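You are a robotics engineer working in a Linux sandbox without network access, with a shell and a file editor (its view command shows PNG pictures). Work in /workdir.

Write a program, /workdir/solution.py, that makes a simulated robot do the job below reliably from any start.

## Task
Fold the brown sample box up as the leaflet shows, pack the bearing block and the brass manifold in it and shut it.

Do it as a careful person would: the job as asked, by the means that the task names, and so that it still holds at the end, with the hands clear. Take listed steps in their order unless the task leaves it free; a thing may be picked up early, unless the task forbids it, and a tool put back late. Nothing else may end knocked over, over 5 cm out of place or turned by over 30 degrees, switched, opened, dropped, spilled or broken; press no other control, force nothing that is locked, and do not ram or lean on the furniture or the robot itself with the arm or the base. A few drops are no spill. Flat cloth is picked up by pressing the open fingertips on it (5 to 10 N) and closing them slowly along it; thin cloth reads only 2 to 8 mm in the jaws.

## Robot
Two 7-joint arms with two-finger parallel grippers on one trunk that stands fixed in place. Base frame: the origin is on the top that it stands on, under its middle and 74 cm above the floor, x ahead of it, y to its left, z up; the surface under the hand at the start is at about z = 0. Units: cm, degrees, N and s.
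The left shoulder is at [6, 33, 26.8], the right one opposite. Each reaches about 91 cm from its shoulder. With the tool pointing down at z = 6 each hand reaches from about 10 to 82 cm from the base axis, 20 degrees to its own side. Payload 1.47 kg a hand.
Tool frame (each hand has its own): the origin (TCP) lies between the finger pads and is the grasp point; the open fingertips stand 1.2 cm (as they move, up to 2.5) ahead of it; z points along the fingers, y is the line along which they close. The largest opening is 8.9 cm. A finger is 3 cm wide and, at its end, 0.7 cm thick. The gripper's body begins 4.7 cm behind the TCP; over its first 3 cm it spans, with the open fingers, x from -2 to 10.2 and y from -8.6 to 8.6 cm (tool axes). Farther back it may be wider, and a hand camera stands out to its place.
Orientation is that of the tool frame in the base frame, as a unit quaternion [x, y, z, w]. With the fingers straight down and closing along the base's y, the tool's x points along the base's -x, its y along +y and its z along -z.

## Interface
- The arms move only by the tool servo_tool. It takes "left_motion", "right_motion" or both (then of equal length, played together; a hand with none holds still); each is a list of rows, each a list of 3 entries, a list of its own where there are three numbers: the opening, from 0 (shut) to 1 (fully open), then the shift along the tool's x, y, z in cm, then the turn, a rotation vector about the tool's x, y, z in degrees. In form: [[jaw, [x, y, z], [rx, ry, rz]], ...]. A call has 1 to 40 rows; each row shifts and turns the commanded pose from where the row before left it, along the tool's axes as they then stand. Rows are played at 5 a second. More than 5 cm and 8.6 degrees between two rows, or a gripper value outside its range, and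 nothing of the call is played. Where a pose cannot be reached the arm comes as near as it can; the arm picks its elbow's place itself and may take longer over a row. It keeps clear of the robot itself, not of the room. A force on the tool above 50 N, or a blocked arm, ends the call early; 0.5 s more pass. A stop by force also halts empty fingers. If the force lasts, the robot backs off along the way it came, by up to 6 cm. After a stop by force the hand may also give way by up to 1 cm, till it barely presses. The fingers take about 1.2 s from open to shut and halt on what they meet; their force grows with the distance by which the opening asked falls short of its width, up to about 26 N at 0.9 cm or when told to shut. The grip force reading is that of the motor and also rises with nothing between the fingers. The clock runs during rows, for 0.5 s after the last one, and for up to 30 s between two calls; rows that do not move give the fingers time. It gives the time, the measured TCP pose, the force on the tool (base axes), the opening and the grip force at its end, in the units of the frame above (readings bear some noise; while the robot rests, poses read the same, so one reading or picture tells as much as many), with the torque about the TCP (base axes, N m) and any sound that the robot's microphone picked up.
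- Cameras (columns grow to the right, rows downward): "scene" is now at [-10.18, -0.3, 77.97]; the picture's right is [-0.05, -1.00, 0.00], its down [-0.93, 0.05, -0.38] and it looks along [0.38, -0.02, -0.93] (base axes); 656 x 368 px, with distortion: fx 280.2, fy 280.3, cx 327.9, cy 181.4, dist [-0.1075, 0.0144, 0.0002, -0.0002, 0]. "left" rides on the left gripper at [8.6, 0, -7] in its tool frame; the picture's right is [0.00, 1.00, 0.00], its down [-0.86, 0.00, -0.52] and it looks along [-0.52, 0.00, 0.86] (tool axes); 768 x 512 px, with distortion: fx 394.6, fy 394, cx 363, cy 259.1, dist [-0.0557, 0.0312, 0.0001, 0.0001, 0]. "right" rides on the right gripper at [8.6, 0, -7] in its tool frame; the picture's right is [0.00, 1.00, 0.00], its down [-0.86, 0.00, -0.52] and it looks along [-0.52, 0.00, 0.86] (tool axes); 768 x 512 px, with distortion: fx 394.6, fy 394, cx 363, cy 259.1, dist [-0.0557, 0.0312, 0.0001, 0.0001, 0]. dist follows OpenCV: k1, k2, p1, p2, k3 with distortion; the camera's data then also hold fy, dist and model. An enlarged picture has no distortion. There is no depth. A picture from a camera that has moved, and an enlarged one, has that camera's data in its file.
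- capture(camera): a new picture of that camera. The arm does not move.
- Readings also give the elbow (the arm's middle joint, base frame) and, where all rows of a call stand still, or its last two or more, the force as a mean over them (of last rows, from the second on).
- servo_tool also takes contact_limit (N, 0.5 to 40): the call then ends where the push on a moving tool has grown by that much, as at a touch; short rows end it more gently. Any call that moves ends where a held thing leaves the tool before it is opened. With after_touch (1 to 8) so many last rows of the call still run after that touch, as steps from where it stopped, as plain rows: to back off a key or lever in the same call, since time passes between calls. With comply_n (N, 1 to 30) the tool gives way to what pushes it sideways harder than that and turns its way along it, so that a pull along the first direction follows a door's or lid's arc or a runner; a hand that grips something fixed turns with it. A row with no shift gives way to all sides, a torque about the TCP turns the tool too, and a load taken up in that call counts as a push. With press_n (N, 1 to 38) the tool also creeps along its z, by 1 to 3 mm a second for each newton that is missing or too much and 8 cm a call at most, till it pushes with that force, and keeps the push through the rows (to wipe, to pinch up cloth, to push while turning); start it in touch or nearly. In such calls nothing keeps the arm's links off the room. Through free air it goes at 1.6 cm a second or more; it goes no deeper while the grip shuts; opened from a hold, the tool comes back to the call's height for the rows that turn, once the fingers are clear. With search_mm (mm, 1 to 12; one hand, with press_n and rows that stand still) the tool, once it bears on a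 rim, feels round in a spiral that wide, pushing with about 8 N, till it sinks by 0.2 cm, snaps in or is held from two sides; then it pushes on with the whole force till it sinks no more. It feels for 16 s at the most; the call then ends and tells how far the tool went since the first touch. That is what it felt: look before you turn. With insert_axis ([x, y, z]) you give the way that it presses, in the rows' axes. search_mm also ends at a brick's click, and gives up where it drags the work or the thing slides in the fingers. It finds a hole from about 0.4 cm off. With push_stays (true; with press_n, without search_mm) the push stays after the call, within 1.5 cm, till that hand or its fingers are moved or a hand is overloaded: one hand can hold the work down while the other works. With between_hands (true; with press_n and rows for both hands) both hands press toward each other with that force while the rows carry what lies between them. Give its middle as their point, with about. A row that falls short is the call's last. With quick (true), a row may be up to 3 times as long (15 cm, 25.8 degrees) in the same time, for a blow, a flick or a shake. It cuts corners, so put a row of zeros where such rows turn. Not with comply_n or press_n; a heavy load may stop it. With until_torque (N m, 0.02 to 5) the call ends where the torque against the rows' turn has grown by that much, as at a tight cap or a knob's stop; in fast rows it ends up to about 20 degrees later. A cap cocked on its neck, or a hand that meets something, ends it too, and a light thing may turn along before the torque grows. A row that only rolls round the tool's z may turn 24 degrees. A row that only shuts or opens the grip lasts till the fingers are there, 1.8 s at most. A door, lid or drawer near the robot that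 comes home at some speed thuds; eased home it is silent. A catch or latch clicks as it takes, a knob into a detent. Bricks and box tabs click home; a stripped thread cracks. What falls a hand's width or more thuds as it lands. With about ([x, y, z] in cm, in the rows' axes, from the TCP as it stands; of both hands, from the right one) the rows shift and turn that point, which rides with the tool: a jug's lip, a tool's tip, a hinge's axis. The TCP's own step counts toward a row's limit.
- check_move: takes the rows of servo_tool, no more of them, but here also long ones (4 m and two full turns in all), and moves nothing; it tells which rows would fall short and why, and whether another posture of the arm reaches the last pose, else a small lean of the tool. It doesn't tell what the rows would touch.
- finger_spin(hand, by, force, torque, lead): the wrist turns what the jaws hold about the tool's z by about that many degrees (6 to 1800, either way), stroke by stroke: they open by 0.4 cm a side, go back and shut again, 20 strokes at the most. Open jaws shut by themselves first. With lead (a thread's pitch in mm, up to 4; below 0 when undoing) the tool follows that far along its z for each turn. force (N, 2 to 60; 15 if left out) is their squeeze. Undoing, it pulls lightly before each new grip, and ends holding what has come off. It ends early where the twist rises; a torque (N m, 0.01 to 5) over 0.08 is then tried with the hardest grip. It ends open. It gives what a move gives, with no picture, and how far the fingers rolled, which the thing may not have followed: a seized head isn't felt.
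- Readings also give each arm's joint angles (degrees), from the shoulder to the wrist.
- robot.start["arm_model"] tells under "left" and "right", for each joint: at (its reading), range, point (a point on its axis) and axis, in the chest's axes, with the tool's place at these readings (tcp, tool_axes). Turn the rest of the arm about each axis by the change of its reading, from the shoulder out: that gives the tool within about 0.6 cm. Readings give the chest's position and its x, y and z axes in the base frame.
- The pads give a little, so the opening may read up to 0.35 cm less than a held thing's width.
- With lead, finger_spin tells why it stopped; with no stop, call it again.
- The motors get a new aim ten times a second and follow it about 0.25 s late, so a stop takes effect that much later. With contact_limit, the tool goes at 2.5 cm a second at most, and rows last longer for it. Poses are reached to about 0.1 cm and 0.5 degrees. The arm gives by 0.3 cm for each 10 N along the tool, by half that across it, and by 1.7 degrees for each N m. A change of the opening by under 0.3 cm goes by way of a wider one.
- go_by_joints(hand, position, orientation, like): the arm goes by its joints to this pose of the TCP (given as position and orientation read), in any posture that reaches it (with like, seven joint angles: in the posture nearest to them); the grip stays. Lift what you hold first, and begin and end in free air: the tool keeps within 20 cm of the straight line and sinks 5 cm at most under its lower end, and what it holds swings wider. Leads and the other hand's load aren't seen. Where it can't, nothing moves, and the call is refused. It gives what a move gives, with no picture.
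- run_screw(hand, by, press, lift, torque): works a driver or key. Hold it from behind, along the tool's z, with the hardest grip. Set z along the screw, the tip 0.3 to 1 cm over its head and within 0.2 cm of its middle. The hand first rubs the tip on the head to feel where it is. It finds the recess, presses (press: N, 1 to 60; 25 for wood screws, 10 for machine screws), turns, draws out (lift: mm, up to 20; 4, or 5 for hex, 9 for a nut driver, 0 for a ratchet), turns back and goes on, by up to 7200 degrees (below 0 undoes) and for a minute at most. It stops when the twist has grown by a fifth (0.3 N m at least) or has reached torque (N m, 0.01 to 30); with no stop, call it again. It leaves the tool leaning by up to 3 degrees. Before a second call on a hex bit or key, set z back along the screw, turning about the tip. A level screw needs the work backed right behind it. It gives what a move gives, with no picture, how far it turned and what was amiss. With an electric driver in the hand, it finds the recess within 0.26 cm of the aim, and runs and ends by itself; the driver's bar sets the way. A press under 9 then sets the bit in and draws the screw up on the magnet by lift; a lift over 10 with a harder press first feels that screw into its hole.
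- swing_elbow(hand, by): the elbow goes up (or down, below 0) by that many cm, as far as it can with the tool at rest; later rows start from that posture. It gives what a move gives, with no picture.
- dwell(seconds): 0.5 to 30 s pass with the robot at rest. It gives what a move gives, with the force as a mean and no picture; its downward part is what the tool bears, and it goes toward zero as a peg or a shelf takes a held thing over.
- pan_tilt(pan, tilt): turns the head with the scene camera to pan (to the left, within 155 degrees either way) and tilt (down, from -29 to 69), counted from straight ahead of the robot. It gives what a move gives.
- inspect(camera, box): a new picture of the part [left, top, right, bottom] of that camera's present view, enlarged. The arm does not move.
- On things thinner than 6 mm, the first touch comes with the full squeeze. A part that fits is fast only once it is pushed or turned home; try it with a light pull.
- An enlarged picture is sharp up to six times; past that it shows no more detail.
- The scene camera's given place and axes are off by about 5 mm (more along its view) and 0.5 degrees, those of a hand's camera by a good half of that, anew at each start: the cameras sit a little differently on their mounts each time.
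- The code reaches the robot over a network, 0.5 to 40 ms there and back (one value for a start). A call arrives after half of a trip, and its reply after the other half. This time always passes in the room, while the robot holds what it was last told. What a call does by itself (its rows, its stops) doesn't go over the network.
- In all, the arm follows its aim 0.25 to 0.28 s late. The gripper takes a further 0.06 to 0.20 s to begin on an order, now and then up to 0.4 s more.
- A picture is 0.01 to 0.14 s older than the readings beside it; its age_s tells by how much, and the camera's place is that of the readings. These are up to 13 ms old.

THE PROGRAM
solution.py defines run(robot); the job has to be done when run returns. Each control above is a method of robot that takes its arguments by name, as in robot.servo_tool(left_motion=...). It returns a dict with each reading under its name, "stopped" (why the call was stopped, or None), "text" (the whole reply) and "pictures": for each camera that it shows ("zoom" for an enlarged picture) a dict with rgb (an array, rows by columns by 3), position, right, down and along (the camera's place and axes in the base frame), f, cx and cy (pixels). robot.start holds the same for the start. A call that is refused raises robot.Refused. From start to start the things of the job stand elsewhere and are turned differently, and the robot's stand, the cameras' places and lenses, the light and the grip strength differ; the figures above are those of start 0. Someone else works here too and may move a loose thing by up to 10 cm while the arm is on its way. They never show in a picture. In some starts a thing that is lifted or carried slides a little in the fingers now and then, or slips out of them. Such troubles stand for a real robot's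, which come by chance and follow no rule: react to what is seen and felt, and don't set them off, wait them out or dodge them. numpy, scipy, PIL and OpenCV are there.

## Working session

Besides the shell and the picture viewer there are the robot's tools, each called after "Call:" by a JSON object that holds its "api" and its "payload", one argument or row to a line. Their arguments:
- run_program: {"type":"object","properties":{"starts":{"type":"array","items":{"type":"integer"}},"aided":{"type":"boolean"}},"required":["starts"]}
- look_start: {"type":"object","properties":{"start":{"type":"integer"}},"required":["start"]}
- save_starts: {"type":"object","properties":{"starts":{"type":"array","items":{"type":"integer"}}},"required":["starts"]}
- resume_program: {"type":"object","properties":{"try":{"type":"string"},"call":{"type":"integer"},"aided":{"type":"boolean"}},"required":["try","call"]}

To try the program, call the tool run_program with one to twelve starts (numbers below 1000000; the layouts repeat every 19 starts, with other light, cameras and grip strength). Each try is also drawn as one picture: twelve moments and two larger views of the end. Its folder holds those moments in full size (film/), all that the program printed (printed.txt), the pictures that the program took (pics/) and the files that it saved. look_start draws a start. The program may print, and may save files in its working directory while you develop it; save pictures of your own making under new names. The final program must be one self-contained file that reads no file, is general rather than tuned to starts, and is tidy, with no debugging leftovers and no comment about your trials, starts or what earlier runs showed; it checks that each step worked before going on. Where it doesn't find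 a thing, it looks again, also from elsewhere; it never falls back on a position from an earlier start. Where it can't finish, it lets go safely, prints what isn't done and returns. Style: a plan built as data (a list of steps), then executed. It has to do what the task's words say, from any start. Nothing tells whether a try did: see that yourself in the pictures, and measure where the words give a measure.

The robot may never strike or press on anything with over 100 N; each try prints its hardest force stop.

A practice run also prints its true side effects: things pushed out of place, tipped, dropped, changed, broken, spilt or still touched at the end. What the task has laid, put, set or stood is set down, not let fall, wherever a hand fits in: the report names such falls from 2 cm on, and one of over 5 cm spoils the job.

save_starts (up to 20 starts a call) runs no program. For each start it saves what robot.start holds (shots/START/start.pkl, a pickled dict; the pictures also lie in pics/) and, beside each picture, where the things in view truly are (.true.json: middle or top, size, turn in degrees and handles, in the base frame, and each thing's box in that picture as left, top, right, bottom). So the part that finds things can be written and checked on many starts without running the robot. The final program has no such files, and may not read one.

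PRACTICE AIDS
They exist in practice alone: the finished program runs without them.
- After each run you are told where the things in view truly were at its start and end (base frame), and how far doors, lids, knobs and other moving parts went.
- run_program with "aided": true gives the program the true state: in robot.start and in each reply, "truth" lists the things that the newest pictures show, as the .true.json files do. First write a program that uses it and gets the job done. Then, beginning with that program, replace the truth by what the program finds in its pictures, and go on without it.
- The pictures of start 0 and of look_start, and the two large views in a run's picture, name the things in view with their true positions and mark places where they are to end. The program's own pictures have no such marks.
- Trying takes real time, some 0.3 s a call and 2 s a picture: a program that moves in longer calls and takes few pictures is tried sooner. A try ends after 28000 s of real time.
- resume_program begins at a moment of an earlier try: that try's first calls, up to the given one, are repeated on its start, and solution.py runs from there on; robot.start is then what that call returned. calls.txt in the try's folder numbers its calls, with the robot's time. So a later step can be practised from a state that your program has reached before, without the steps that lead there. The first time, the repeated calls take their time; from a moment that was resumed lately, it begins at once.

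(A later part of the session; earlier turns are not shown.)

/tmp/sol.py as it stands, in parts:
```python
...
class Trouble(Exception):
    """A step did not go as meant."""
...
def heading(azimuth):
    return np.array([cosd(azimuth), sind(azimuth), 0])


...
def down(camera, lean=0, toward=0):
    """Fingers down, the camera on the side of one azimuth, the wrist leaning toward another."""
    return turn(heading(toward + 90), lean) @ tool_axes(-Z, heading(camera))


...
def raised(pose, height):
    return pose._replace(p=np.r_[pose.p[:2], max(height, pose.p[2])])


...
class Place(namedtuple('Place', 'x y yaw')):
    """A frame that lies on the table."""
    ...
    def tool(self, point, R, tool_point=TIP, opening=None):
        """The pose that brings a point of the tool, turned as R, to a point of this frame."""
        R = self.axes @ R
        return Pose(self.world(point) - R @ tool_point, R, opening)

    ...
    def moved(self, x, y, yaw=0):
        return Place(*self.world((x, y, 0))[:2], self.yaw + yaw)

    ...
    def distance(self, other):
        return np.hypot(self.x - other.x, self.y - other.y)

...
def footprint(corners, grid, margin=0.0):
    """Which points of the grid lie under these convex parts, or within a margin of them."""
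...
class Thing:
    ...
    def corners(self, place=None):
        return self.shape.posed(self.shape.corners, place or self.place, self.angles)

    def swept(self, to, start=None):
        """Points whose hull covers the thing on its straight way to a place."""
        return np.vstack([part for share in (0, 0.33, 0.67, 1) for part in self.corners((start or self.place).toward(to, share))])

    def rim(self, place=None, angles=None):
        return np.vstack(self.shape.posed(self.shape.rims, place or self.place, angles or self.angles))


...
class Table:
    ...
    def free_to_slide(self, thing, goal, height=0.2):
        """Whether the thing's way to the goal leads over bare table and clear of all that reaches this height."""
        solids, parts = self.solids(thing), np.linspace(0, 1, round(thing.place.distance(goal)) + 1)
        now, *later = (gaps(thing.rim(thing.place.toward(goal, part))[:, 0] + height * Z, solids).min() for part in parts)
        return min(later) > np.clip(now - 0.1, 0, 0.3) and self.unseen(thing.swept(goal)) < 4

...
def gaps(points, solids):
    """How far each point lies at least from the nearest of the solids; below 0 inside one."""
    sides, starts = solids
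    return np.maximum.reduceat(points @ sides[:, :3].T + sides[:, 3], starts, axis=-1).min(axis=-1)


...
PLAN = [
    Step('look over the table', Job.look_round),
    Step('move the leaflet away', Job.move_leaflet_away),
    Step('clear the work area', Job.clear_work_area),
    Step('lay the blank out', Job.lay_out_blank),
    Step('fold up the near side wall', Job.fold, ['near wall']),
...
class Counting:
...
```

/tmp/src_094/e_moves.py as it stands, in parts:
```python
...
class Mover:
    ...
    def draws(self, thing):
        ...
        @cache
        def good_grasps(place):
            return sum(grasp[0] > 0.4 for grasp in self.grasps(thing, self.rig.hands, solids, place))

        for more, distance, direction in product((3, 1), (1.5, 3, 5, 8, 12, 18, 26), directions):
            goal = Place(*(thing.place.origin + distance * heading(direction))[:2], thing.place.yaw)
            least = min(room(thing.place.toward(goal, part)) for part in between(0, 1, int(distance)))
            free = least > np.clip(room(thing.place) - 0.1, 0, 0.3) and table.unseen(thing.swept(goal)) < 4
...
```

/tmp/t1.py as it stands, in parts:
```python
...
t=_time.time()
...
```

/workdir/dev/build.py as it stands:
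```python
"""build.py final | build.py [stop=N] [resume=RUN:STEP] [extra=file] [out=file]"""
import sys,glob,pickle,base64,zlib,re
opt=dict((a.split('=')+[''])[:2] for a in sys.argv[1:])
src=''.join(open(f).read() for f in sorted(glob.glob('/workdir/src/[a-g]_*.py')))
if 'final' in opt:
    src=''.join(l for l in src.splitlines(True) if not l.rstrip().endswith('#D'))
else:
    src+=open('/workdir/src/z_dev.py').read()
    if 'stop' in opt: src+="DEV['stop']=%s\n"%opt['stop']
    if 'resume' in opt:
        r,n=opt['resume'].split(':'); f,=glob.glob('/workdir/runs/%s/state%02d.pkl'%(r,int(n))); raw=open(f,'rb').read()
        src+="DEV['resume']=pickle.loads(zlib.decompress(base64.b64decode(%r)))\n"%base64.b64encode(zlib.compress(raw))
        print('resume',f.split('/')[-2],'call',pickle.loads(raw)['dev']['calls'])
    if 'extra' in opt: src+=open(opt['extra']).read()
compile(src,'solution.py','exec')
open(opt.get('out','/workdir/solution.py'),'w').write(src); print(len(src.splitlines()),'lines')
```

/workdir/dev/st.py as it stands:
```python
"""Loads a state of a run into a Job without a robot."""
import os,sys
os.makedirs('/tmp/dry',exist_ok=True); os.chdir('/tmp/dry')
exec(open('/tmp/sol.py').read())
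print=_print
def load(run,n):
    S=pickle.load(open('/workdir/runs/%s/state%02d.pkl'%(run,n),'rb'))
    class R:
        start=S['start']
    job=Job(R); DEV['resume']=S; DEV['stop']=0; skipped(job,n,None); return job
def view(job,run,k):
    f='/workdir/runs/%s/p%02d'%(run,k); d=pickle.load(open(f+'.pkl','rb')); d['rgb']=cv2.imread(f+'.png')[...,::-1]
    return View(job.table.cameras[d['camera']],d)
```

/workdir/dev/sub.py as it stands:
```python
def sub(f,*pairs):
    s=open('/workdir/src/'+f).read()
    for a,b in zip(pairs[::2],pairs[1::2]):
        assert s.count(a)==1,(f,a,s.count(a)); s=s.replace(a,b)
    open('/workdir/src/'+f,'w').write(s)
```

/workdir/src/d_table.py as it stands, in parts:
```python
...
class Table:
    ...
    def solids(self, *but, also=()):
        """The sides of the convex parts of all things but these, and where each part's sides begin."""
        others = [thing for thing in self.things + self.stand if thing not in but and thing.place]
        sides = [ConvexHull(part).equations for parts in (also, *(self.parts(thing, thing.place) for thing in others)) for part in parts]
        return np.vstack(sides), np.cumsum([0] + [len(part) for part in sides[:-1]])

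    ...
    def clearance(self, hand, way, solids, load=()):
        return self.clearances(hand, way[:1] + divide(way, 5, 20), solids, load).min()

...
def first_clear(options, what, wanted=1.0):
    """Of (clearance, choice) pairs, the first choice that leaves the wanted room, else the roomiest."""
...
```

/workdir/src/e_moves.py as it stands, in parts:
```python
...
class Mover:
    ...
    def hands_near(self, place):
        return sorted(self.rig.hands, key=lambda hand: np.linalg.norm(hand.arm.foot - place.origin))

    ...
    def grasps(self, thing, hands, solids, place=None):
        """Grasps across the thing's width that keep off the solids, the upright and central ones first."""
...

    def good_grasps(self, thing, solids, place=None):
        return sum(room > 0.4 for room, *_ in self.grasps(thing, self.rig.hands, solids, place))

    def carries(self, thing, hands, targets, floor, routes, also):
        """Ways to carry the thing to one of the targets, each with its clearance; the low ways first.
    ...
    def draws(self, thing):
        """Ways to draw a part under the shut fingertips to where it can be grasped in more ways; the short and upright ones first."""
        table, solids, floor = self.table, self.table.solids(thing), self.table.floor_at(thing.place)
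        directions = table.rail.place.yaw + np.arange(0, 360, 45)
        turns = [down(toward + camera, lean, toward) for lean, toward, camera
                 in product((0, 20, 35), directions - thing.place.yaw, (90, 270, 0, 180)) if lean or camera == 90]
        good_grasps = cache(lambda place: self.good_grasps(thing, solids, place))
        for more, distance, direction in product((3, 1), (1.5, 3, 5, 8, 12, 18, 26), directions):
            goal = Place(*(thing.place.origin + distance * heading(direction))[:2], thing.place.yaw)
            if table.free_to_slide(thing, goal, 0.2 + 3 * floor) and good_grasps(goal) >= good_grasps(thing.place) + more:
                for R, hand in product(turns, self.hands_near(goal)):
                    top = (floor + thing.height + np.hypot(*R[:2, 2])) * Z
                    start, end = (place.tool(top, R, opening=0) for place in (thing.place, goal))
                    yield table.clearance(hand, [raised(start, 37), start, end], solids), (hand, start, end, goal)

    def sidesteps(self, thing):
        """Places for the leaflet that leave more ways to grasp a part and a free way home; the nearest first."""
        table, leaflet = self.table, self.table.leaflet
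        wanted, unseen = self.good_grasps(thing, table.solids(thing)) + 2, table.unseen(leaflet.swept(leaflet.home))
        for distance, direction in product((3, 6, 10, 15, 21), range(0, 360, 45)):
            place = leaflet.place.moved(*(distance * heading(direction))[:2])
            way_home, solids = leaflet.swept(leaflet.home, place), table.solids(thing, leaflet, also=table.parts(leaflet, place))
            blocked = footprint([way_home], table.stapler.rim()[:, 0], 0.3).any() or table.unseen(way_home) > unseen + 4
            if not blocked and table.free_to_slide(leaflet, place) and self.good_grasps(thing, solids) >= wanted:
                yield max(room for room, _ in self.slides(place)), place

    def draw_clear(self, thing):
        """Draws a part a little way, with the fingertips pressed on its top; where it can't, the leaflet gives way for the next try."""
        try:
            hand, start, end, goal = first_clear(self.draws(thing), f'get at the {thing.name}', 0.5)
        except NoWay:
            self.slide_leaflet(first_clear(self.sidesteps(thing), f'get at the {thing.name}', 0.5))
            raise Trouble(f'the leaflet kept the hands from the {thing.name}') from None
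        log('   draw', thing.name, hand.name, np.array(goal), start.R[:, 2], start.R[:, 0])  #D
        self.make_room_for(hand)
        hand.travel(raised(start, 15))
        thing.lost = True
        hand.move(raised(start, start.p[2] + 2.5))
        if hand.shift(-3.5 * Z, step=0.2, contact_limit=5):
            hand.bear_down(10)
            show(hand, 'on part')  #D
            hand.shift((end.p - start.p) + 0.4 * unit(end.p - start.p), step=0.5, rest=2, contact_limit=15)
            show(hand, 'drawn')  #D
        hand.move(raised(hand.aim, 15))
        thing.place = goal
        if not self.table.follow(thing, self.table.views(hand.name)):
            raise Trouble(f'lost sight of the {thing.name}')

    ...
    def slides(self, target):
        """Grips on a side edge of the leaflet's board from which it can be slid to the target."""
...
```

View /tmp/bare.png

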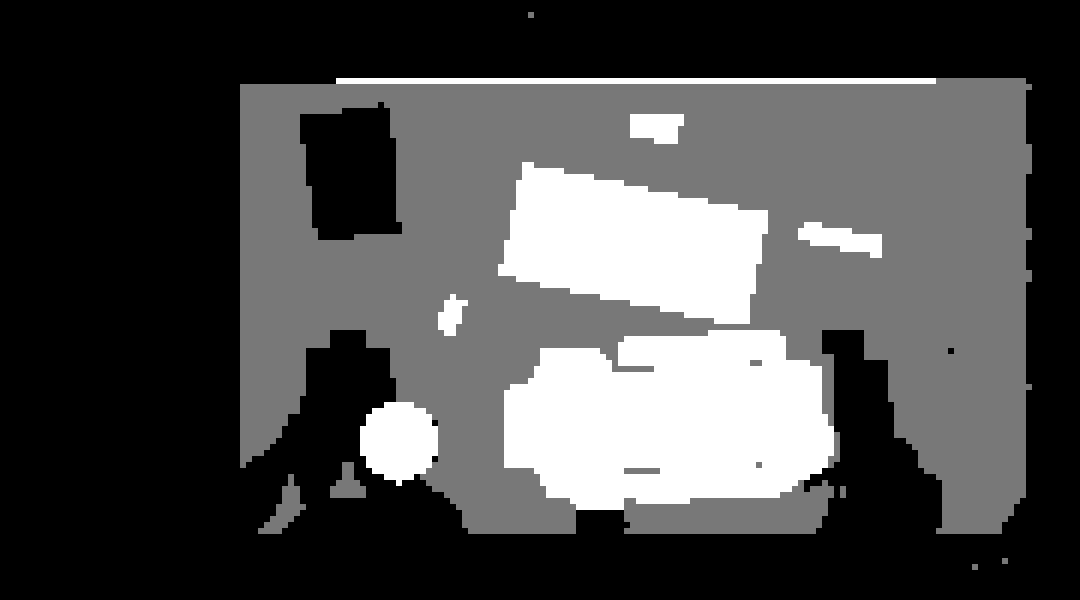

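```bash
cd /workdir; cat > /tmp/t204.py <<'E'
exec(open('/workdir/dev/st.py').read())
import time
job=load('093_start128',1); t=job.table; m=job.mover; leaflet=t.leaflet; thing=t.block
t.block.place=Place(58.2,-9.8,t.block.place.yaw)
print(t.rail.place)
p0=leaflet.place
directions = t.rail.place.yaw + np.arange(0, 360, 45)
turns = [(lean,round(toward+thing.place.yaw),camera,down(toward + camera, lean, toward)) for lean, toward, camera in product((0, 20, 35), directions - thing.place.yaw, (90, 270, 0, 180)) if lean or camera == 90]
for s in (0,6,10,15,18):
    leaflet.place=p0.moved(0,s); solids=t.solids(thing); t0=time.time()
    res=[]
    for (lean,toward,camera,R),hand in product(turns,job.rig.hands):
        start=thing.place.tool((thing.height+np.hypot(*R[:2,2]))*Z,R,opening=0)
        res.append((round(t.clearance(hand,[raised(start,37),start],solids),1),hand.name,lean,toward,camera))
    print(s,sorted(res)[::-1][:5],time.time()-t0)
    print('  grasps',[[m.good_grasps(thing,solids,Place(thing.place.x-dx,thing.place.y-dy,thing.place.yaw)) for dy in (0,5,10,18)] for dx in (0,1.5,3,5)])
    t0=time.time()
    try: r=first_clear(m.draws(thing),'x',0.5); print('  draw',r[0].name,np.round(r[3],1),time.time()-t0)
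    except NoWay: print('  none',time.time()-t0)
E
python /tmp/t204.py
```

```text
Place(x=np.float64(65.97275286720706), y=np.float64(-6.120538019556612), yaw=np.float64(0.15294418893221964))
0 [(np.float64(0.7), 'right', 20, 270, 180), (np.float64(0.7), 'right', 20, 270, 90), (np.float64(0.7), 'right', 20, 270, 0), (np.float64(0.4), 'right', 20, 315, 270), (np.float64(0.4), 'right', 20, 315, 180)] 1.6811397075653076
  grasps [[np.int64(0), np.int64(0), np.int64(0), np.int64(0)], [0, np.int64(0), np.int64(7), np.int64(18)], [0, 0, np.int64(3), np.int64(14)], [0, 0, 0, np.int64(2)]]
  none 14.987250566482544
6 [(np.float64(1.6), 'right', 35, 270, 180), (np.float64(1.6), 'right', 35, 270, 0), (np.float64(0.7), 'right', 20, 270, 180), (np.float64(0.7), 'right', 20, 270, 90), (np.float64(0.7), 'right', 20, 270, 0)] 1.6484510898590088
  grasps [[np.int64(0), np.int64(0), np.int64(0), np.int64(0)], [np.int64(0), np.int64(6), np.int64(16), np.int64(18)], [0, np.int64(0), np.int64(4), np.int64(18)], [0, 0, 0, np.int64(10)]]
  draw right [ 57.1 -10.9  87.1] 15.92767596244812
10 [(np.float64(1.6), 'right', 35, 270, 180), (np.float64(1.6), 'right', 35, 270, 0), (np.float64(1.5), 'right', 20, 270, 180), (np.float64(1.5), 'right', 20, 270, 0), (np.float64(1.3), 'right', 20, 270, 90)] 1.7031397819519043
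  grasps [[np.int64(0), np.int64(0), np.int64(0), np.int64(0)], [np.int64(0), np.int64(11), np.int64(17), np.int64(18)], [0, np.int64(0), np.int64(5), np.int64(18)], [0, 0, np.int64(4), np.int64(15)]]
  draw right [ 57.1 -10.9  87.1] 3.9153621196746826
15 [(np.float64(2.1), 'right', 35, 270, 180), (np.float64(2.1), 'right', 35, 270, 0), (np.float64(1.5), 'right', 20, 270, 180), (np.float64(1.5), 'right', 20, 270, 0), (np.float64(1.3), 'right', 20, 270, 90)] 1.8156678676605225
  grasps [[np.int64(0), np.int64(0), np.int64(0), np.int64(0)], [np.int64(3), np.int64(18), np.int64(18), np.int64(18)], [np.int64(0), np.int64(4), np.int64(11), np.int64(18)], [np.int64(0), np.int64(6), np.int64(13), np.int64(18)]]
  draw right [57.1 -8.7 87.1] 3.8753855228424072
18 [(np.float64(2.1), 'right', 35, 270, 180), (np.float64(2.1), 'right', 35, 270, 0), (np.float64(1.5), 'right', 20, 270, 180), (np.float64(1.5), 'right', 20, 270, 0), (np.float64(1.3), 'right', 20, 270, 90)] 1.702559471130371
  grasps [[np.int64(0), np.int64(0), np.int64(0), np.int64(0)], [np.int64(3), np.int64(18), np.int64(18), np.int64(18)], [np.int64(3), np.int64(10), np.int64(15), np.int64(18)], [np.int64(2), np.int64(10), np.int64(15), np.int64(18)]]
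  draw right [57.1 -8.7 87.1] 3.102843999862671
```

```bash
cd /workdir; cat > /tmp/e2.py <<'E'
exec(open('dev/sub.py').read())
s=open('src/e_moves.py').read()
a=s.index('    def sidesteps('); b=s.index('    def draw_clear(')
s=s[:a]+'''    def sidesteps(self, thing):
        """Places for the leaflet that are farther from a part beside it and leave a free way home; the farthest first."""
        table, leaflet = self.table, self.table.leaflet
        apart, unseen = leaflet.place.distance(thing.place), table.unseen(leaflet.swept(leaflet.home))
        shifts = product((4, 8, 12, 16), range(0, 360, 45)) if apart < 36 else ()
        places = [leaflet.place.moved(*(distance * heading(direction))[:2]) for distance, direction in shifts]
        for place in sorted(places, key=thing.place.distance, reverse=True):
            way_home = leaflet.swept(leaflet.home, place)
            blocked = footprint([way_home], table.stapler.rim()[:, 0], 0.3).any() or table.unseen(way_home) > unseen + 4
            if thing.place.distance(place) > apart + 1 and not blocked and table.free_to_slide(leaflet, place):
                yield max(room for room, _ in self.slides(place)), place

'''+s[b:]
open('src/e_moves.py','w').write(s)
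sub('e_moves.py',
'''    def good_grasps(self, thing, solids, place=None):
        return sum(room > 0.4 for room, *_ in self.grasps(thing, self.rig.hands, solids, place))

''','',
'''        good_grasps = cache(lambda place: self.good_grasps(thing, solids, place))
''','''
        @cache
        def good_grasps(place):
            return sum(grasp[0] > 0.4 for grasp in self.grasps(thing, self.rig.hands, solids, place))

''')
E
python /tmp/e2.py; python dev/build.py out=/tmp/sol.py
cat > dev/mc.py <<'E'
"""Planning-only trials with a part moved at random: python dev/mc.py STEP SEED COUNT"""
import sys
ARGS=sys.argv[1:]
exec(open('/workdir/dev/st.py').read())
import time,glob,random
log=lambda *a:None
step,seed,count=map(int,ARGS[:3])
runs={}
for f in sorted(glob.glob('/workdir/runs/08[6-9]*/state%02d.pkl'%step)+glob.glob('/workdir/runs/09[0-3]*/state%02d.pkl'%step)):
    r=f.split('/')[-2]; runs[int(r.split('start')[1])%19]=r
rng=np.random.default_rng(seed)
def trial(lay,part):
    job=load(runs[lay],step); t=job.table; m=job.mover; notes=[]; state={'moved':False}
    def disturb(thing):
        so=t.solids(thing); p=thing.place
        for _ in range(200):
            q=Place(*(p.origin+rng.uniform(3,10)*heading(rng.uniform(0,360)))[:2],p.yaw+rng.uniform(-20,20))
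            if gaps(thing.rim(q)[:,0]+0.2*Z,so).min()>0.5 and t.unseen(np.vstack(thing.corners(q)))<2: thing.place=q; break
        notes.append('from %.0f,%.0f to %.1f,%.1f,%.0f'%(p.x,p.y,*thing.place)); state['moved']=True
    def slide(target):
        first_clear(m.slides(target),'slide the leaflet'); t.leaflet.place=target
    def carry(thing,targets,floor=0.0,routes=((),),also=()):
        if thing is getattr(t,part) and not state['moved']: disturb(thing)
        for _ in range(6):
            try:
                c=first_clear(m.carries(thing,m.hands_near(thing.place),targets,floor,routes,also),'carry',0.5)
                thing.place=c.target
                if c.room<0.4: notes.append('tight %.1f'%c.room)
                return
            except NoWay:
                if thing is t.stapler: raise
                try:
                    goal=first_clear(m.draws(thing),'get at',0.5)[3]; notes.append('draw %.1f'%goal.distance(thing.place)); thing.place=goal
                except NoWay:
                    p=first_clear(m.sidesteps(thing),'get at',0.5); notes.append('SIDESTEP %.0f'%p.distance(t.leaflet.place)); slide(p); raise Trouble('sidestep')
        raise Trouble('6')
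    m.carry=carry; m.slide_leaflet=slide
    for st in ([PLAN[1],PLAN[2]] if step==1 else [PLAN[20 if part=='block' else 21]]):
        for again in range(3):
            try: st.action(job,*st.arguments); break
            except NoWay as e: notes.append(str(e)); return state['moved'],False,notes
            except Trouble as e: notes.append(str(e))
        else: return state['moved'],False,notes
    return state['moved'],True,notes
idle=set(); n=0
while n<count:
    lay=int(rng.choice(list(runs))); part=('block','manifold')[rng.integers(2)]
    if (lay,part) in idle: continue
    t0=time.time(); moved,ok,notes=trial(lay,part)
    if not moved: idle.add((lay,part)); continue
    n+=1; print(lay,part,'ok' if ok else 'FAIL','; '.join(notes),'%.0fs'%(time.time()-t0),flush=True)
E
export OMP_NUM_THREADS=1 OPENBLAS_NUM_THREADS=1; (timeout 420 python dev/mc.py 1 1 200 > /tmp/mc1.txt 2>&1 &  timeout 420 python dev/mc.py 20 2 300 > /tmp/mc20.txt 2>&1; wait); wc -l /tmp/mc1.txt /tmp/mc20.txt; grep -c draw /tmp/mc1.txt /tmp/mc20.txt; grep "FAIL\|SIDE\|Error" /tmp/mc1.txt /tmp/mc20.txt
```

```text
2001 lines
   73 /tmp/mc1.txt
  300 /tmp/mc20.txt
  373 total
/tmp/mc1.txt:6
/tmp/mc20.txt:10
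/tmp/mc1.txt:10 block ok from 59,-10 to 59.1,-5.9,-36; SIDESTEP 16; sidestep; tight -0.0 36s
/tmp/mc1.txt:10 block ok from 59,-10 to 57.8,-3.3,-34; SIDESTEP 16; sidestep; tight 0.4 31s
```

```bash
cd /workdir; python dev/build.py final; python dev/lint.py; python dev/build.py stop=4
```

```text
1886 lines
once: ['run']
undefined: {'trouble', 'refusal'}
longest [134, 134, 134, 134, 136, 136, 136, 137, 137, 139, 139, 139]
['        logs, light = np.log(rgb + 4), rgb[..., 1]']
2002 lines
```

Call:
{"api": "run_program", "payload": {
  "starts": [204]
}}

```text
start 204: the program ran to its end; ended at 183 s after 119 calls; force stops 0; side effects: none; picture: runs/095_start204/film.png
truly, at the start (base frame, cm): brown sample box middle [9.9, -17.8, 0.2], turned 3.0 degrees; brown sample box inside top [9.9, -17.7, 0.3], turned 3.0 degrees; brass manifold middle [26.5, 24.6, 0.9], turned -21.0 degrees; stapler arm middle [39.5, -40.9, 4.1], turned to -0.0 degrees (shut 0.0, open 9.0); stapler middle [39.5, -41.0, 1.6], turned 77.0 degrees; leaflet middle [38.5, -6.1, 13.3], turned -101.0 degrees; brown sample box right front ear middle [21.9, -27.9, 0.2], turned to -0.0 degrees (shut 90.0, open 0.0); brown sample box right side middle [21.3, -17.2, 0.2], turned to -0.0 degrees (shut 90.0, open 0.0); brown sample box right lid wing middle [18.9, 4.4, 0.2], turned to 0.0 degrees (shut 90.0, open 0.0); brown sample box right back ear middle [20.6, -6.4, 0.2], turned to 0.0 degrees (shut 90.0, open 0.0); brown sample box front wall middle [10.5, -28.7, 0.2], turned to -0.0 degrees (shut 90.0, open 0.0); brown sample box wall top middle [10.7, -31.8, 0.2], turned to -0.0 degrees (shut 90.0, open 0.0); brown sample box inner wall middle [10.9, -34.9,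 0.2], turned to -0.0 degrees (shut 90.0, open 0.0); brown sample box lid middle [8.7, 3.5, 0.2], turned to 0.0 degrees (shut 90.0, open 0.0); brown sample box lid flap middle [8.1, 13.4, 0.2], turned to 0.0 degrees (shut 90.0, open 0.0)
truly, at the end (base frame, cm): brown sample box middle [27.4, -2.7, 0.2], turned 0.0 degrees; bearing block middle [54.0, -40.2, 0.9], turned 87.0 degrees; brown sample box inside top [27.4, -2.6, 0.3], turned 0.0 degrees; brass manifold middle [29.9, 40.0, 0.9], turned -22.0 degrees; brown sample box inner wall middle [27.5, -19.8, 0.2], turned to 0.0 degrees (shut 90.0, open 0.0); brown sample box wall top middle [27.5, -16.7, 0.2], turned to 0.6 degrees (shut 90.0, open 0.0); brown sample box lid middle [27.3, 18.6, 0.2], turned to 0.0 degrees (shut 90.0, open 0.0); brown sample box front wall middle [27.5, -13.7, 0.2], turned to -0.0 degrees (shut 90.0, open 0.0); brown sample box lid flap middle [27.2, 28.5, 0.2], turned to 0.1 degrees (shut 90.0, open 0.0); brown sample box left lid wing middle [16.9, 18.9, 0.2], turned to 0.2 degrees (shut 90.0, open 0.0); brown sample box right lid wing middle [37.6, 19.0, 0.2], turned to 0.7 degrees (shut 90.0, open 0.0); brown sample box left front ear middle [16.1, -13.6, 0.2], turned to 0.1 degrees (shut 90.0, open 0.0); brown sample box right front ear middle [38.9, -13.4, 0.2], turned to 0.0 degrees (shut 90.0, open 0.0); brown sample box back wall middle [27.3, 8.2, 0.2], turned to -0.0 degrees (shut 90.0, open 0.0); brown sample box left back ear middle [15.9, 8.0, 0.2], turned to 0.1 degrees (shut 90.0, open 0.0); brown sample box right back ear middle [38.7, 8.1, 0.2], turned to 0.1 degrees (shut 90.0, open 0.0)
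truly, parts that move: stapler arm turns from 0 (shut) to 9 (open) degrees: -0 at the start, -0 to -0 on the way, -0 at the end; brown sample box right front ear turns from 90 (shut) to 0 (open) degrees: -0 at the start, -0 to -0 on the way, 0 at the end; brown sample box right side turns from 90 (shut) to 0 (open) degrees: -0 at the start, -0 to 0.1 on the way, 0 at the end; brown sample box right lid wing turns from 90 (shut) to 0 (open) degrees: 0 at the start, 0 to 0.7 on the way, 0.7 at the end; brown sample box right back ear turns from 90 (shut) to 0 (open) degrees: 0 at the start, 0 to 0.1 on the way, 0.1 at the end; brown sample box front wall turns from 90 (shut) to 0 (open) degrees: -0 at the start, -0 to 0.1 on the way, -0 at the end; brown sample box wall top turns from 90 (shut) to 0 (open) degrees: -0 at the start, -0 to 0.6 on the way, 0.6 at the end; brown sample box inner wall turns from 90 (shut) to 0 (open) degrees: -0 at the start, -0 to -0 on the way, 0 at the end
```

```bash
cd /workdir; cp /tmp/final_094.py solution.py; cut -c1-170 runs/095_start204/printed.txt | grep -v "^ *\(left\|right\) " | head -70
```

```text
(no output)
```

View /workdir/runs/095_start204/film.png

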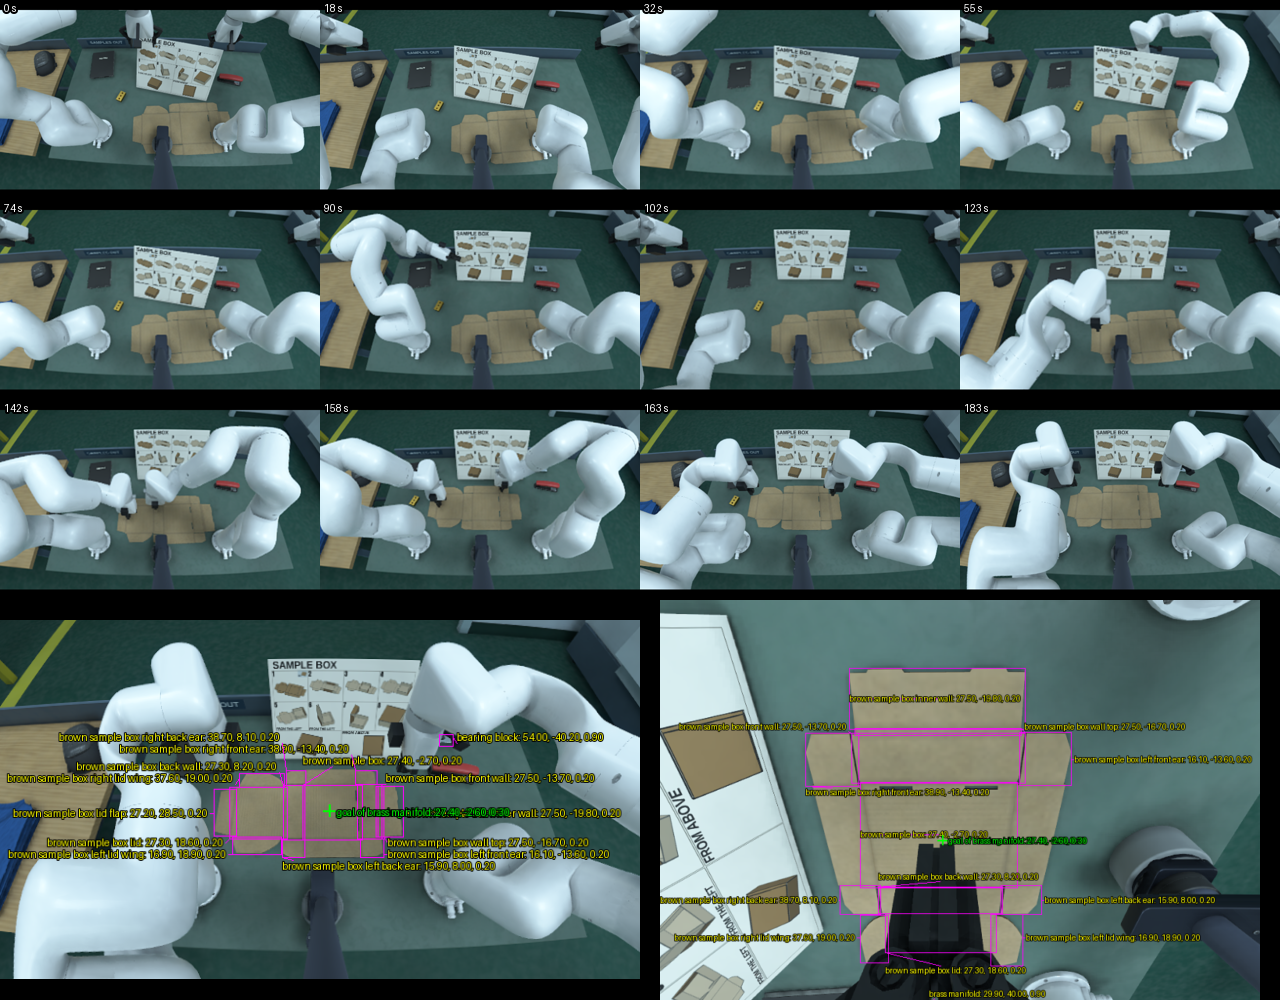

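```bash
cd /workdir; cat dev/lg.sh; ls runs/095_start204 | head -30; sh dev/lg.sh 095_start204 0 3 150 | head -70; echo; head -40 runs/094_start204/calls.txt | cut -c1-150
```

```text
# lg.sh RUN FROMSTEP [TOSTEP] [width]
awk -v a="$2" -v b="${3:-99}" '/== [0-9]+ /{for(i=1;i<=NF;i++) if($i=="==") n=$(i+1)} n+0>=a && n+0<=b' /workdir/runs/$1/log.txt | sed -E 's/; the commanded pose.*//; s/ \(the readings are.*//; s/array//g; s/ +/ /g; s/\[ /[/g; s/ \]/]/g; s/the force on the tool/F/' | cut -c1-${4:-150}
calls.txt
film
film.png
log.txt
p01.pkl
p01.png
p02.pkl
p02.png
p03.pkl
p03.png
p04.pkl
p04.png
p05.pkl
p05.png
p06.pkl
p06.png
p07.pkl
p07.png
p08.pkl
p08.png
p09.pkl
p09.png
p10.pkl
p10.png
p11.pkl
p11.png
p12.pkl
p12.png
p13.pkl
p13.png
 0 == 0 look over the table call 0 real 0
 13 elbow r tip [45.19 -28.09 37.51] err [-0.02 -0.01 -0.04] F [0 0 1] w 0.0 [55 -20 -38 104 -12 92 -161]
 14 by joints right [56. -20. -38. 104. -12. 92. -161.] [-29. -62. -4. 134. 13. 81. -30.]
 23 <5> leaflet (38.6 -5.6 -11.0) 
 23 <5> rail (65.9 -22.8 -0.3) 
 23 <5> box (10.1 -17.1 3.2) 
 23 <5> stapler (39.6 -40.6 77.4) 
 23 <5> bearing block (56.5 -14.7 86.4) 
 23 <5> manifold (26.7 24.9 -22.0) 
 23 == 1 move the leaflet away call 19 real 37
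 23 leaflet to [55.55 -5.67 -0.27] 45.959247961444426
 23 tight 0.14 to carry the bearing block
 33 elbow l tip [57.43 17. 41.44] err [-0.09 0. -0.02] F [1 0 0] w 0.0 [-21 -15 37 107 1 55 17]
 37 true up left [0.31 0.16]
 39 elbow r tip [57.47 -17.01 41.4] err [-0.05 -0.01 -0.06] F [0 0 0] w 0.0 [-30 -17 44 107 5 55 14]
 43 <6> bearing block (56.9 -14.8 86.3) sh 1.00
 43 tight 0.48 to carry the bearing block
 43 carry bearing block 0 right [54. -40. 86.4] z [-0.02 -0.34 -0.94] 46,-3,20 45,-9,20 44,-15,20 43,-21,6 42,-28,6
 66 set r tip [53.79 -43.14 0.67] err [0. 0.1 0.11] F [-1 0 2] w 4.38 [-47 32 46 121 -58 52 132]
 69 <7> bearing block (54.3 -39.9 86.5) sh 1.00
 69 slide left [-2. 20. 13.14] [-0.17 -0.94 -0.3] [-0.47 0.34 -0.81] [55.55 -5.67 -0.27]
 71 elbow r tip [53.72 -43.3 34.54] err [-0.07 -0.06 -0.16] F [1 1 0] w 6.9 [-58 2 58 94 -22 86 96]
 74 true up right [0.23 0.25]
 81 true up left [0.27 0.12]
 82 <8> leaflet (38.5 -5.6 -11.0) sh 0.98
 91 >> stopped in row 2 (left hand): F changed by as much as was asked
 95 <9> leaflet (55.0 -5.6 -0.4) sh 1.00
 102 == 2 clear the work area call 53 real 155
 106 true up left [0.28 0.49]
 107 <10> manifold (26.5 24.6 -21.8) sh 1.00
 107 carry manifold 0 left [30. 40. -21.95] z [-0.24 0.1 -0.97] 19,41,7 21,48,7 23,56,7
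 116 >> stopped in row 9 (left hand): F changed by as much as was asked
 116 set l tip [29.34 40.25 0.78] err [0. 0. 0.] F [0 -1 -3] w 3.19 [-21 -8 10 162 -11 38 -23]
 119 <11> manifold (29.9 40.0 -22.0) sh 1.00
 119 == 3 lay the blank out call 65 real 182
 119 drag [('left', (0, 27, 0), ([-0.2, 0.1, -1.])), ('right', (6, 11.5, 0), ([0., 0., -1.]))] [18.39 -9.97 1.64]
 125 by joints right [-35. -29. -9. 126. 19. 60. -50.] [75. -35. -3. 125. -2. 90. 71.]
 130 <14> box (9.5 -17.3 1.6) sh 0.84
 134 pressed l tip [8.84 9.69 0.54] err [0.07 -0.03 0.45] F [-3 5 16] w 0.0 [19 -25 65 166 51 44 38]
 134 pressed r tip [15.2 -5.52 0.27] err [0.01 0.09 0.32] F [-1 -2 5] w 0.01 [73 -7 -2 166 0 21 72]
 142 dragged l tip [19.57 18.29 0.52] err [0.14 -0.2 0.43] F [-2 -4 11] w 0.0 [8 -22 43 172 32 41 19]
 142 dragged r tip [26.01 3.1 0.27] err [0.16 -0.08 0.32] F [-4 -2 10] w 0.01 [66 12 -5 141 3 27 59]
 144 <17> box (19.0 -9.2 0.9) sh 0.75
 144 drag [('left', (0, 27, 0), ([-0.2, 0. , -1.])), ('right', (10.8, -10, 0), ([0., 0., -1.]))] [25.5 -3.74 0.17]
 146 true up right [0.46 0.12]
 147 true up left [0.45 0.16]
 148 <20> box (19.1 -9.2 0.8) sh 0.83
 151 pressed l tip [18.7 17.76 0.54] err [0.01 -0.03 0.45] F [-3 5 17] w 0.0 [11 -24 40 173 37 41 17]
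 151 pressed r tip [30.01 -19.01 0.26] err [-0. 0.06 0.31] F [-3 -2 9] w 0.01 [53 -10 -26 168 -12 22 38]
 158 dragged l tip [26.93 24.33 0.55] err [0.09 -0.07 0.46] F [-3 -2 12] w 0.0 [-8 -13 32 167 18 37 6]
 158 dragged r tip [37.53 -12.56 0.26] err [-0.11 0.03 0.31] F [-4 -4 11] w 0.01 [57 8 -23 148 7 25 28]
 159 <23> box (26.4 -2.8 -0.9) sh 0.84
 159 drag [('left', (0, 27, 0), ([0., 0., -1.])), ('right', (0, -12.3, 0), ([0., 0., -1.]))] [27. -2.5 0.]
 161 true up right [0.21 0.19]
 163 <26> box (26.5 -2.8 -0.8) sh 0.93
 167 pressed l tip [26.89 24.35 0.27] err [0.02 0.16 0.32] F [-2 5 8] w 0.0 [-1 -22 34 177 29 25 4]
 167 pressed r tip [26.41 -14.95 0.25] err [0.1 0.17 0.3] F [-2 -2 9] w 0.01 [57 -10 -18 169 -8 21 48]
 168 dragged l tip [27.22 24.7 0.28] err [0.14 0.02 0.33] F [0 -2 5] w 0.0 [-1 -22 33 177 29 25 4]
 168 dragged r tip [27.41 -14.56 0.26] err [0.03 0.06 0.31] F [-3 -1 10] w 0.01 [58 -8 -19 167 -7 21 44]
 170 <29> box (27.1 -2.5 -0.0) sh 0.94
 183 <35> box (27.2 -2.5 0.0) sh 0.91
 183 <35> box (27.5 -2.7 0.4) 
 183 mounts [-0.31 -0.46 0.66 -0.54 0.63 -0.1] [0.15 -0.56 1.32 -0.53 0.2 -0.08]
 183 PRINT The box is folded, packed and shut.
 183 END call 119 real 315

1 1.4 s servo_tool
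2 2.4 s pan_tilt
3 3.2 s servo_tool
4 3.9 s go_by_joints
5 9.5 s servo_tool
6 10.2 s servo_tool
7 11.0 s go_by_joints
8 11.7 s servo_tool
9 12.9 s swing_elbow
10 13.6 s servo_tool
11 17.0 s go_by_joints
12 17.7 s servo_tool
13 17.7 s capture
14 17.8 s capture
15 17.8 s capture
16 20.7 s servo_tool
17 23.4 s servo_tool
18 23.5 s capture
19 23.5 s capture
20 33.5 s servo_tool
21 34.4 s swing_elbow
22 37.5 s servo_tool
23 38.2 s go_by_joints
24 39.0 s servo_tool
25 40.0 s swing_elbow
26 44.2 s servo_tool
27 44.3 s capture
28 56.7 s servo_tool
29 58.3 s servo_tool
30 60.0 s servo_tool
31 62.2 s servo_tool
32 63.3 s servo_tool
33 64.8 s swing_elbow
34 65.5 s servo_tool
35 69.2 s go_by_joints
36 69.9 s servo_tool
37 71.8 s servo_tool
38 71.9 s capture
39 71.9 s capture
40 72.0 s capture
```

```bash
cd /workdir; ls runs/094_start204/pics | grep png | tr '\n' ' '; sed -n 26,60p runs/094_start204/calls.txt | tr '\n' ';'; python - <<'E'
import glob,os,json
from PIL import Image, ImageDraw
fs=sorted(glob.glob('runs/094_start204/pics/*_right.png'))[:6]
S=Image.new('RGB',(512*3,341*2))
for i,f in enumerate(fs):
    c=Image.open(f).convert('RGB').resize((512,341)); j=json.load(open(f[:-4]+'.json')); ImageDraw.Draw(c).text((5,5),os.path.basename(f)+str(j['position']),fill='yellow'); S.paste(c,((i%3)*512,(i//3)*341))
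S.save('/tmp/p.png')
E
```

```text
000_left.png 000_right.png 000_scene.png 015_left.png 016_right.png 017_scene.png 021_left.png 022_right.png 033_right.png 047_left.png 048_right.png 049_scene.png 050_left.png 052_right.png 053_scene.png 054_left.png 056_right.png 057_scene.png 058_left.png 060_right.png 061_scene.png 26 44.2 s servo_tool;27 44.3 s capture;28 56.7 s servo_tool;29 58.3 s servo_tool;30 60.0 s servo_tool;31 62.2 s servo_tool;32 63.3 s servo_tool;33 64.8 s swing_elbow;34 65.5 s servo_tool;35 69.2 s go_by_joints;36 69.9 s servo_tool;37 71.8 s servo_tool;38 71.9 s capture;39 71.9 s capture;40 72.0 s capture;41 89.1 s capture;42 89.1 s capture;43 89.2 s capture;44 106.1 s capture;45 106.2 s capture;46 106.2 s capture;47 122.4 s capture;48 122.4 s capture;49 122.5 s capture;
```

View /tmp/p.png

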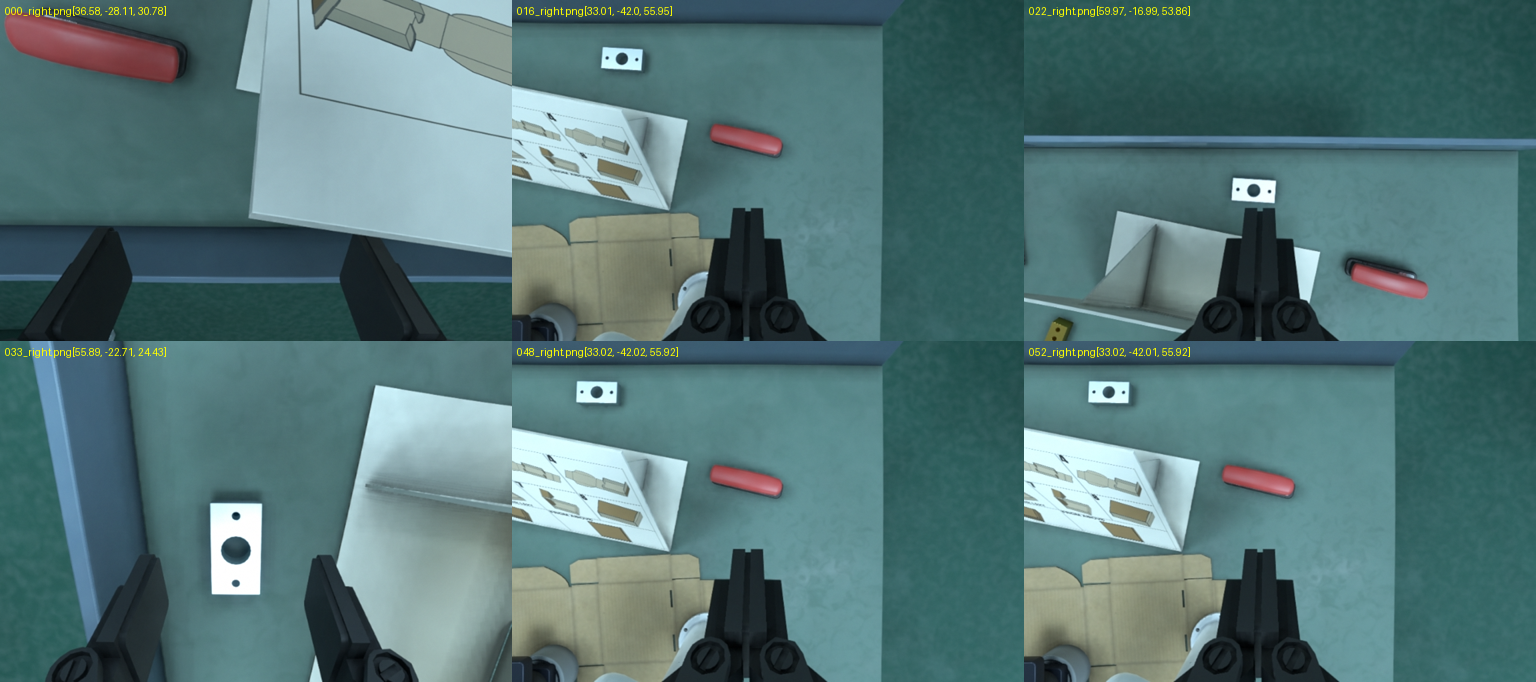

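```bash
cd /workdir; cat src/z_dev.py | head -90; grep -n "start" src/c_arm.py; cat dev/build.py
```

```text
# ---- development only
import pickle, base64, traceback, zlib, io, time as _time
np.set_printoptions(precision=2, suppress=True, linewidth=200)
_LOG = open('log.txt', 'w')
DEV = dict(calls=0, time=0.0, k=0, old={}, truth={}, stop=99, resume=None, t0=_time.time())
NAMES = {'box right side': 'far wall', 'box left side': 'near wall', 'box right back ear': 'far back ear', 'box left back ear': 'near back ear', 'box right front ear': 'far front ear', 'box left front ear': 'near front ear', 'box front wall': 'front', 'box wall top': 'strip', 'box inner wall': 'inner', 'box back wall': 'back', 'box lid': 'lid', 'box lid flap': 'flap', 'box right lid wing': 'far wing', 'box left lid wing': 'near wing'}
def _ab(n): return {'far wing': 'fg', 'near wing': 'ng', 'flap': 'fl', 'bottom': 'bo'}.get(n) or ''.join(w[0] for w in n.split())
_print = print
def log(*a): _print('%5.0f' % DEV['time'], *a, file=_LOG, flush=True)
def note(r):
    DEV['time'] = r.get('time', DEV['time'])
    extra = [l for l in r['text'].split('\n') if l and 'as far as the arm can: row 1\n' not in l + '\n' and not l.startswith(('time', 'left_', 'right_', 'chest', 'head', 'left joints', 'right joints', 'stops so far'))]
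    if extra: log('   >>', ' | '.join(extra)[:240])
class Counting:
    def __init__(s, robot): s.r = robot; s.start = DEV['resume']['start'] if DEV['resume'] else robot.start; s.Refused = robot.Refused
    def __getattr__(s, name):
        def f(**kw):
            DEV['calls'] += 1
            return getattr(s.r, name)(**kw)
        return f
def keep(reply, camera):
    DEV['k'] += 1
    pic = reply['pictures'][camera]; T = {t['name'].replace('brown sample ', ''): t for t in reply.get('truth') or []}
    cv2.imwrite('p%02d.png' % DEV['k'], pic['rgb'][:, :, ::-1])
    pickle.dump(dict({k: v for k, v in pic.items() if k != 'rgb'}, truth=T, camera=camera), open('p%02d.pkl' % DEV['k'], 'wb'))
    DEV['truth'].update(T); old = DEV['old']
    ch = {NAMES[k]: t['now'] for k, t in T.items() if k in NAMES and abs(t['now'] - old.get(NAMES[k], 0)) > 1.5}
    old.update(ch)
    if ch: log('  [%d%s]' % (DEV['k'], camera[0]), ' '.join('%s=%.0f' % (_ab(k), v) for k, v in ch.items()))
def told(thing, share=None):
    T = DEV['truth']; t = T.get({'manifold': 'brass manifold'}.get(thing.name, thing.name)); e = ''; p = thing.place
    if t:
        true = Place(*t['centre'][:2], t['yaw'] + (90 if thing.name == 'leaflet' else 0))
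        if thing.name == 'box' and t['centre'][2] > 1 and 'box lid' in T: true = Place(*T['box lid']['centre'][:2], t['yaw']).moved(0, -21.15)
        e = 'err %.2f %.2f %.1f' % (p.x - true.x, p.y - true.y, wrap(p.yaw - true.yaw, thing.shape.period))
    old = DEV.setdefault('seen', {}); ch = {n: a for n, a in thing.angles.items() if thing.name == 'box' and abs(a - old.get(n, 0)) > 1.5}; old.update(ch)
    line = '%s (%.1f %.1f %.1f) %s %s' % (thing.name, *p, e, ' '.join('%s=%.0f' % (_ab(n), a) for n, a in ch.items()))
    log('  <%d>' % DEV['k'], line, '' if share is None else 'sh %.2f' % share)
def show(hand, tag='', frame=None):
    f = frame or BASE; p, R, _ = hand.pose
    log('  ', tag, hand.name[0], 'tip', f.local(p + R @ TIP), 'err', (p - hand.aim.p) @ f.axes, 'F', (hand.force @ f.axes).round().astype(int), 'w', hand.width, hand.reading('joint angles').round().astype(int))
def _slim(r): return {k: v for k, v in r.items() if k not in ('pictures', 'truth')}
def skipped(job, number, step):
    table, rig, S = job.table, job.rig, DEV['resume']
    if S:
        if number < S['number']: return True
        for t, (place, home, angles) in zip(table.things, S['things']): t.place, t.home, t.angles = place and Place(*place), home and Place(*home), angles
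        for n, (tint, mount) in S['cameras'].items(): table.cameras[n].tint, table.cameras[n].mount = tint, mount
        for h, a in zip(rig.hands, S['aims']): h.aim = Pose(*a); h.astray = False
        table.bare = S['bare']; job.hold = S['hold'] and Hold(*S['hold']); job.locked = number > 14; job.set_aside = [table.things[i] for i in S['aside']]
        rig.readings = S['readings']; rig.heard = S['heard']; DEV.update(S['dev'], resume=None)
    if number >= DEV['stop']: return True
    log('== %d %s  call %d  real %.0f' % (number, step.name, DEV['calls'], _time.time() - DEV['t0']))
    pickle.dump(dict(number=number, start=_slim(rig.robot.start), readings=_slim(rig.readings), heard=rig.heard, bare=table.bare, hold=job.hold and tuple(job.hold),
                     things=[(t.place and tuple(t.place), t.home and tuple(t.home), t.angles) for t in table.things], aims=[tuple(h.aim) for h in rig.hands],
                     cameras={n: (c.tint, c.mount) for n, c in table.cameras.items()}, aside=[table.things.index(t) for t in job.set_aside],
                     dev={k: DEV[k] for k in ('calls', 'time', 'k', 'old')}), open('state%02d.pkl' % number, 'wb'))
_run = run
def run(robot):
    try: _run(Counting(robot))
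    except Exception: log(traceback.format_exc()); raise
    log('END call %d real %.0f' % (DEV['calls'], _time.time() - DEV['t0']))
if 'dry' not in __import__('os').getcwd(): print = lambda *a: log('PRINT', str(a[0])[:100]) if not str(a[0]).startswith('Trying') else None
50:        """The joint angles all along the poses, starting from these, or None where the arm would have to twist or cramp."""
80:        self.readings = robot.start
206:    def change_posture(self, start, end):
210:        self.move(start, at_best=True)
"""build.py final | build.py [stop=N] [resume=RUN:STEP] [extra=file] [out=file]"""
import sys,glob,pickle,base64,zlib,re
opt=dict((a.split('=')+[''])[:2] for a in sys.argv[1:])
src=''.join(open(f).read() for f in sorted(glob.glob('/workdir/src/[a-g]_*.py')))
if 'final' in opt:
    src=''.join(l for l in src.splitlines(True) if not l.rstrip().endswith('#D'))
else:
    src+=open('/workdir/src/z_dev.py').read()
    if 'stop' in opt: src+="DEV['stop']=%s\n"%opt['stop']
    if 'resume' in opt:
        r,n=opt['resume'].split(':'); f,=glob.glob('/workdir/runs/%s/state%02d.pkl'%(r,int(n))); raw=open(f,'rb').read()
        src+="DEV['resume']=pickle.loads(zlib.decompress(base64.b64decode(%r)))\n"%base64.b64encode(zlib.compress(raw))
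        print('resume',f.split('/')[-2],'call',pickle.loads(raw)['dev']['calls'])
    if 'extra' in opt: src+=open(opt['extra']).read()
compile(src,'solution.py','exec')
open(opt.get('out','/workdir/solution.py'),'w').write(src); print(len(src.splitlines()),'lines')
```

```bash
cd /workdir; python - <<'E'
import pickle
S=pickle.load(open('runs/095_start204/state00.pkl','rb'))
import numpy as np
def plain(v):
    if isinstance(v,dict): return {k:plain(x) for k,x in v.items()}
    if isinstance(v,(list,tuple,np.ndarray)): return [plain(x) for x in v]
    return v.item() if hasattr(v,'item') else v
open('/tmp/extra.py','w').write('''
_MODEL=%r
_init=Counting.__init__
def _init2(s,robot):
    _init(s,robot); s.start={'arm_model':_MODEL,**robot.start}
Counting.__init__=_init2
'''%plain(S['start']['arm_model']))
E
python dev/build.py extra=/tmp/extra.py
```

```text
2007 lines
```

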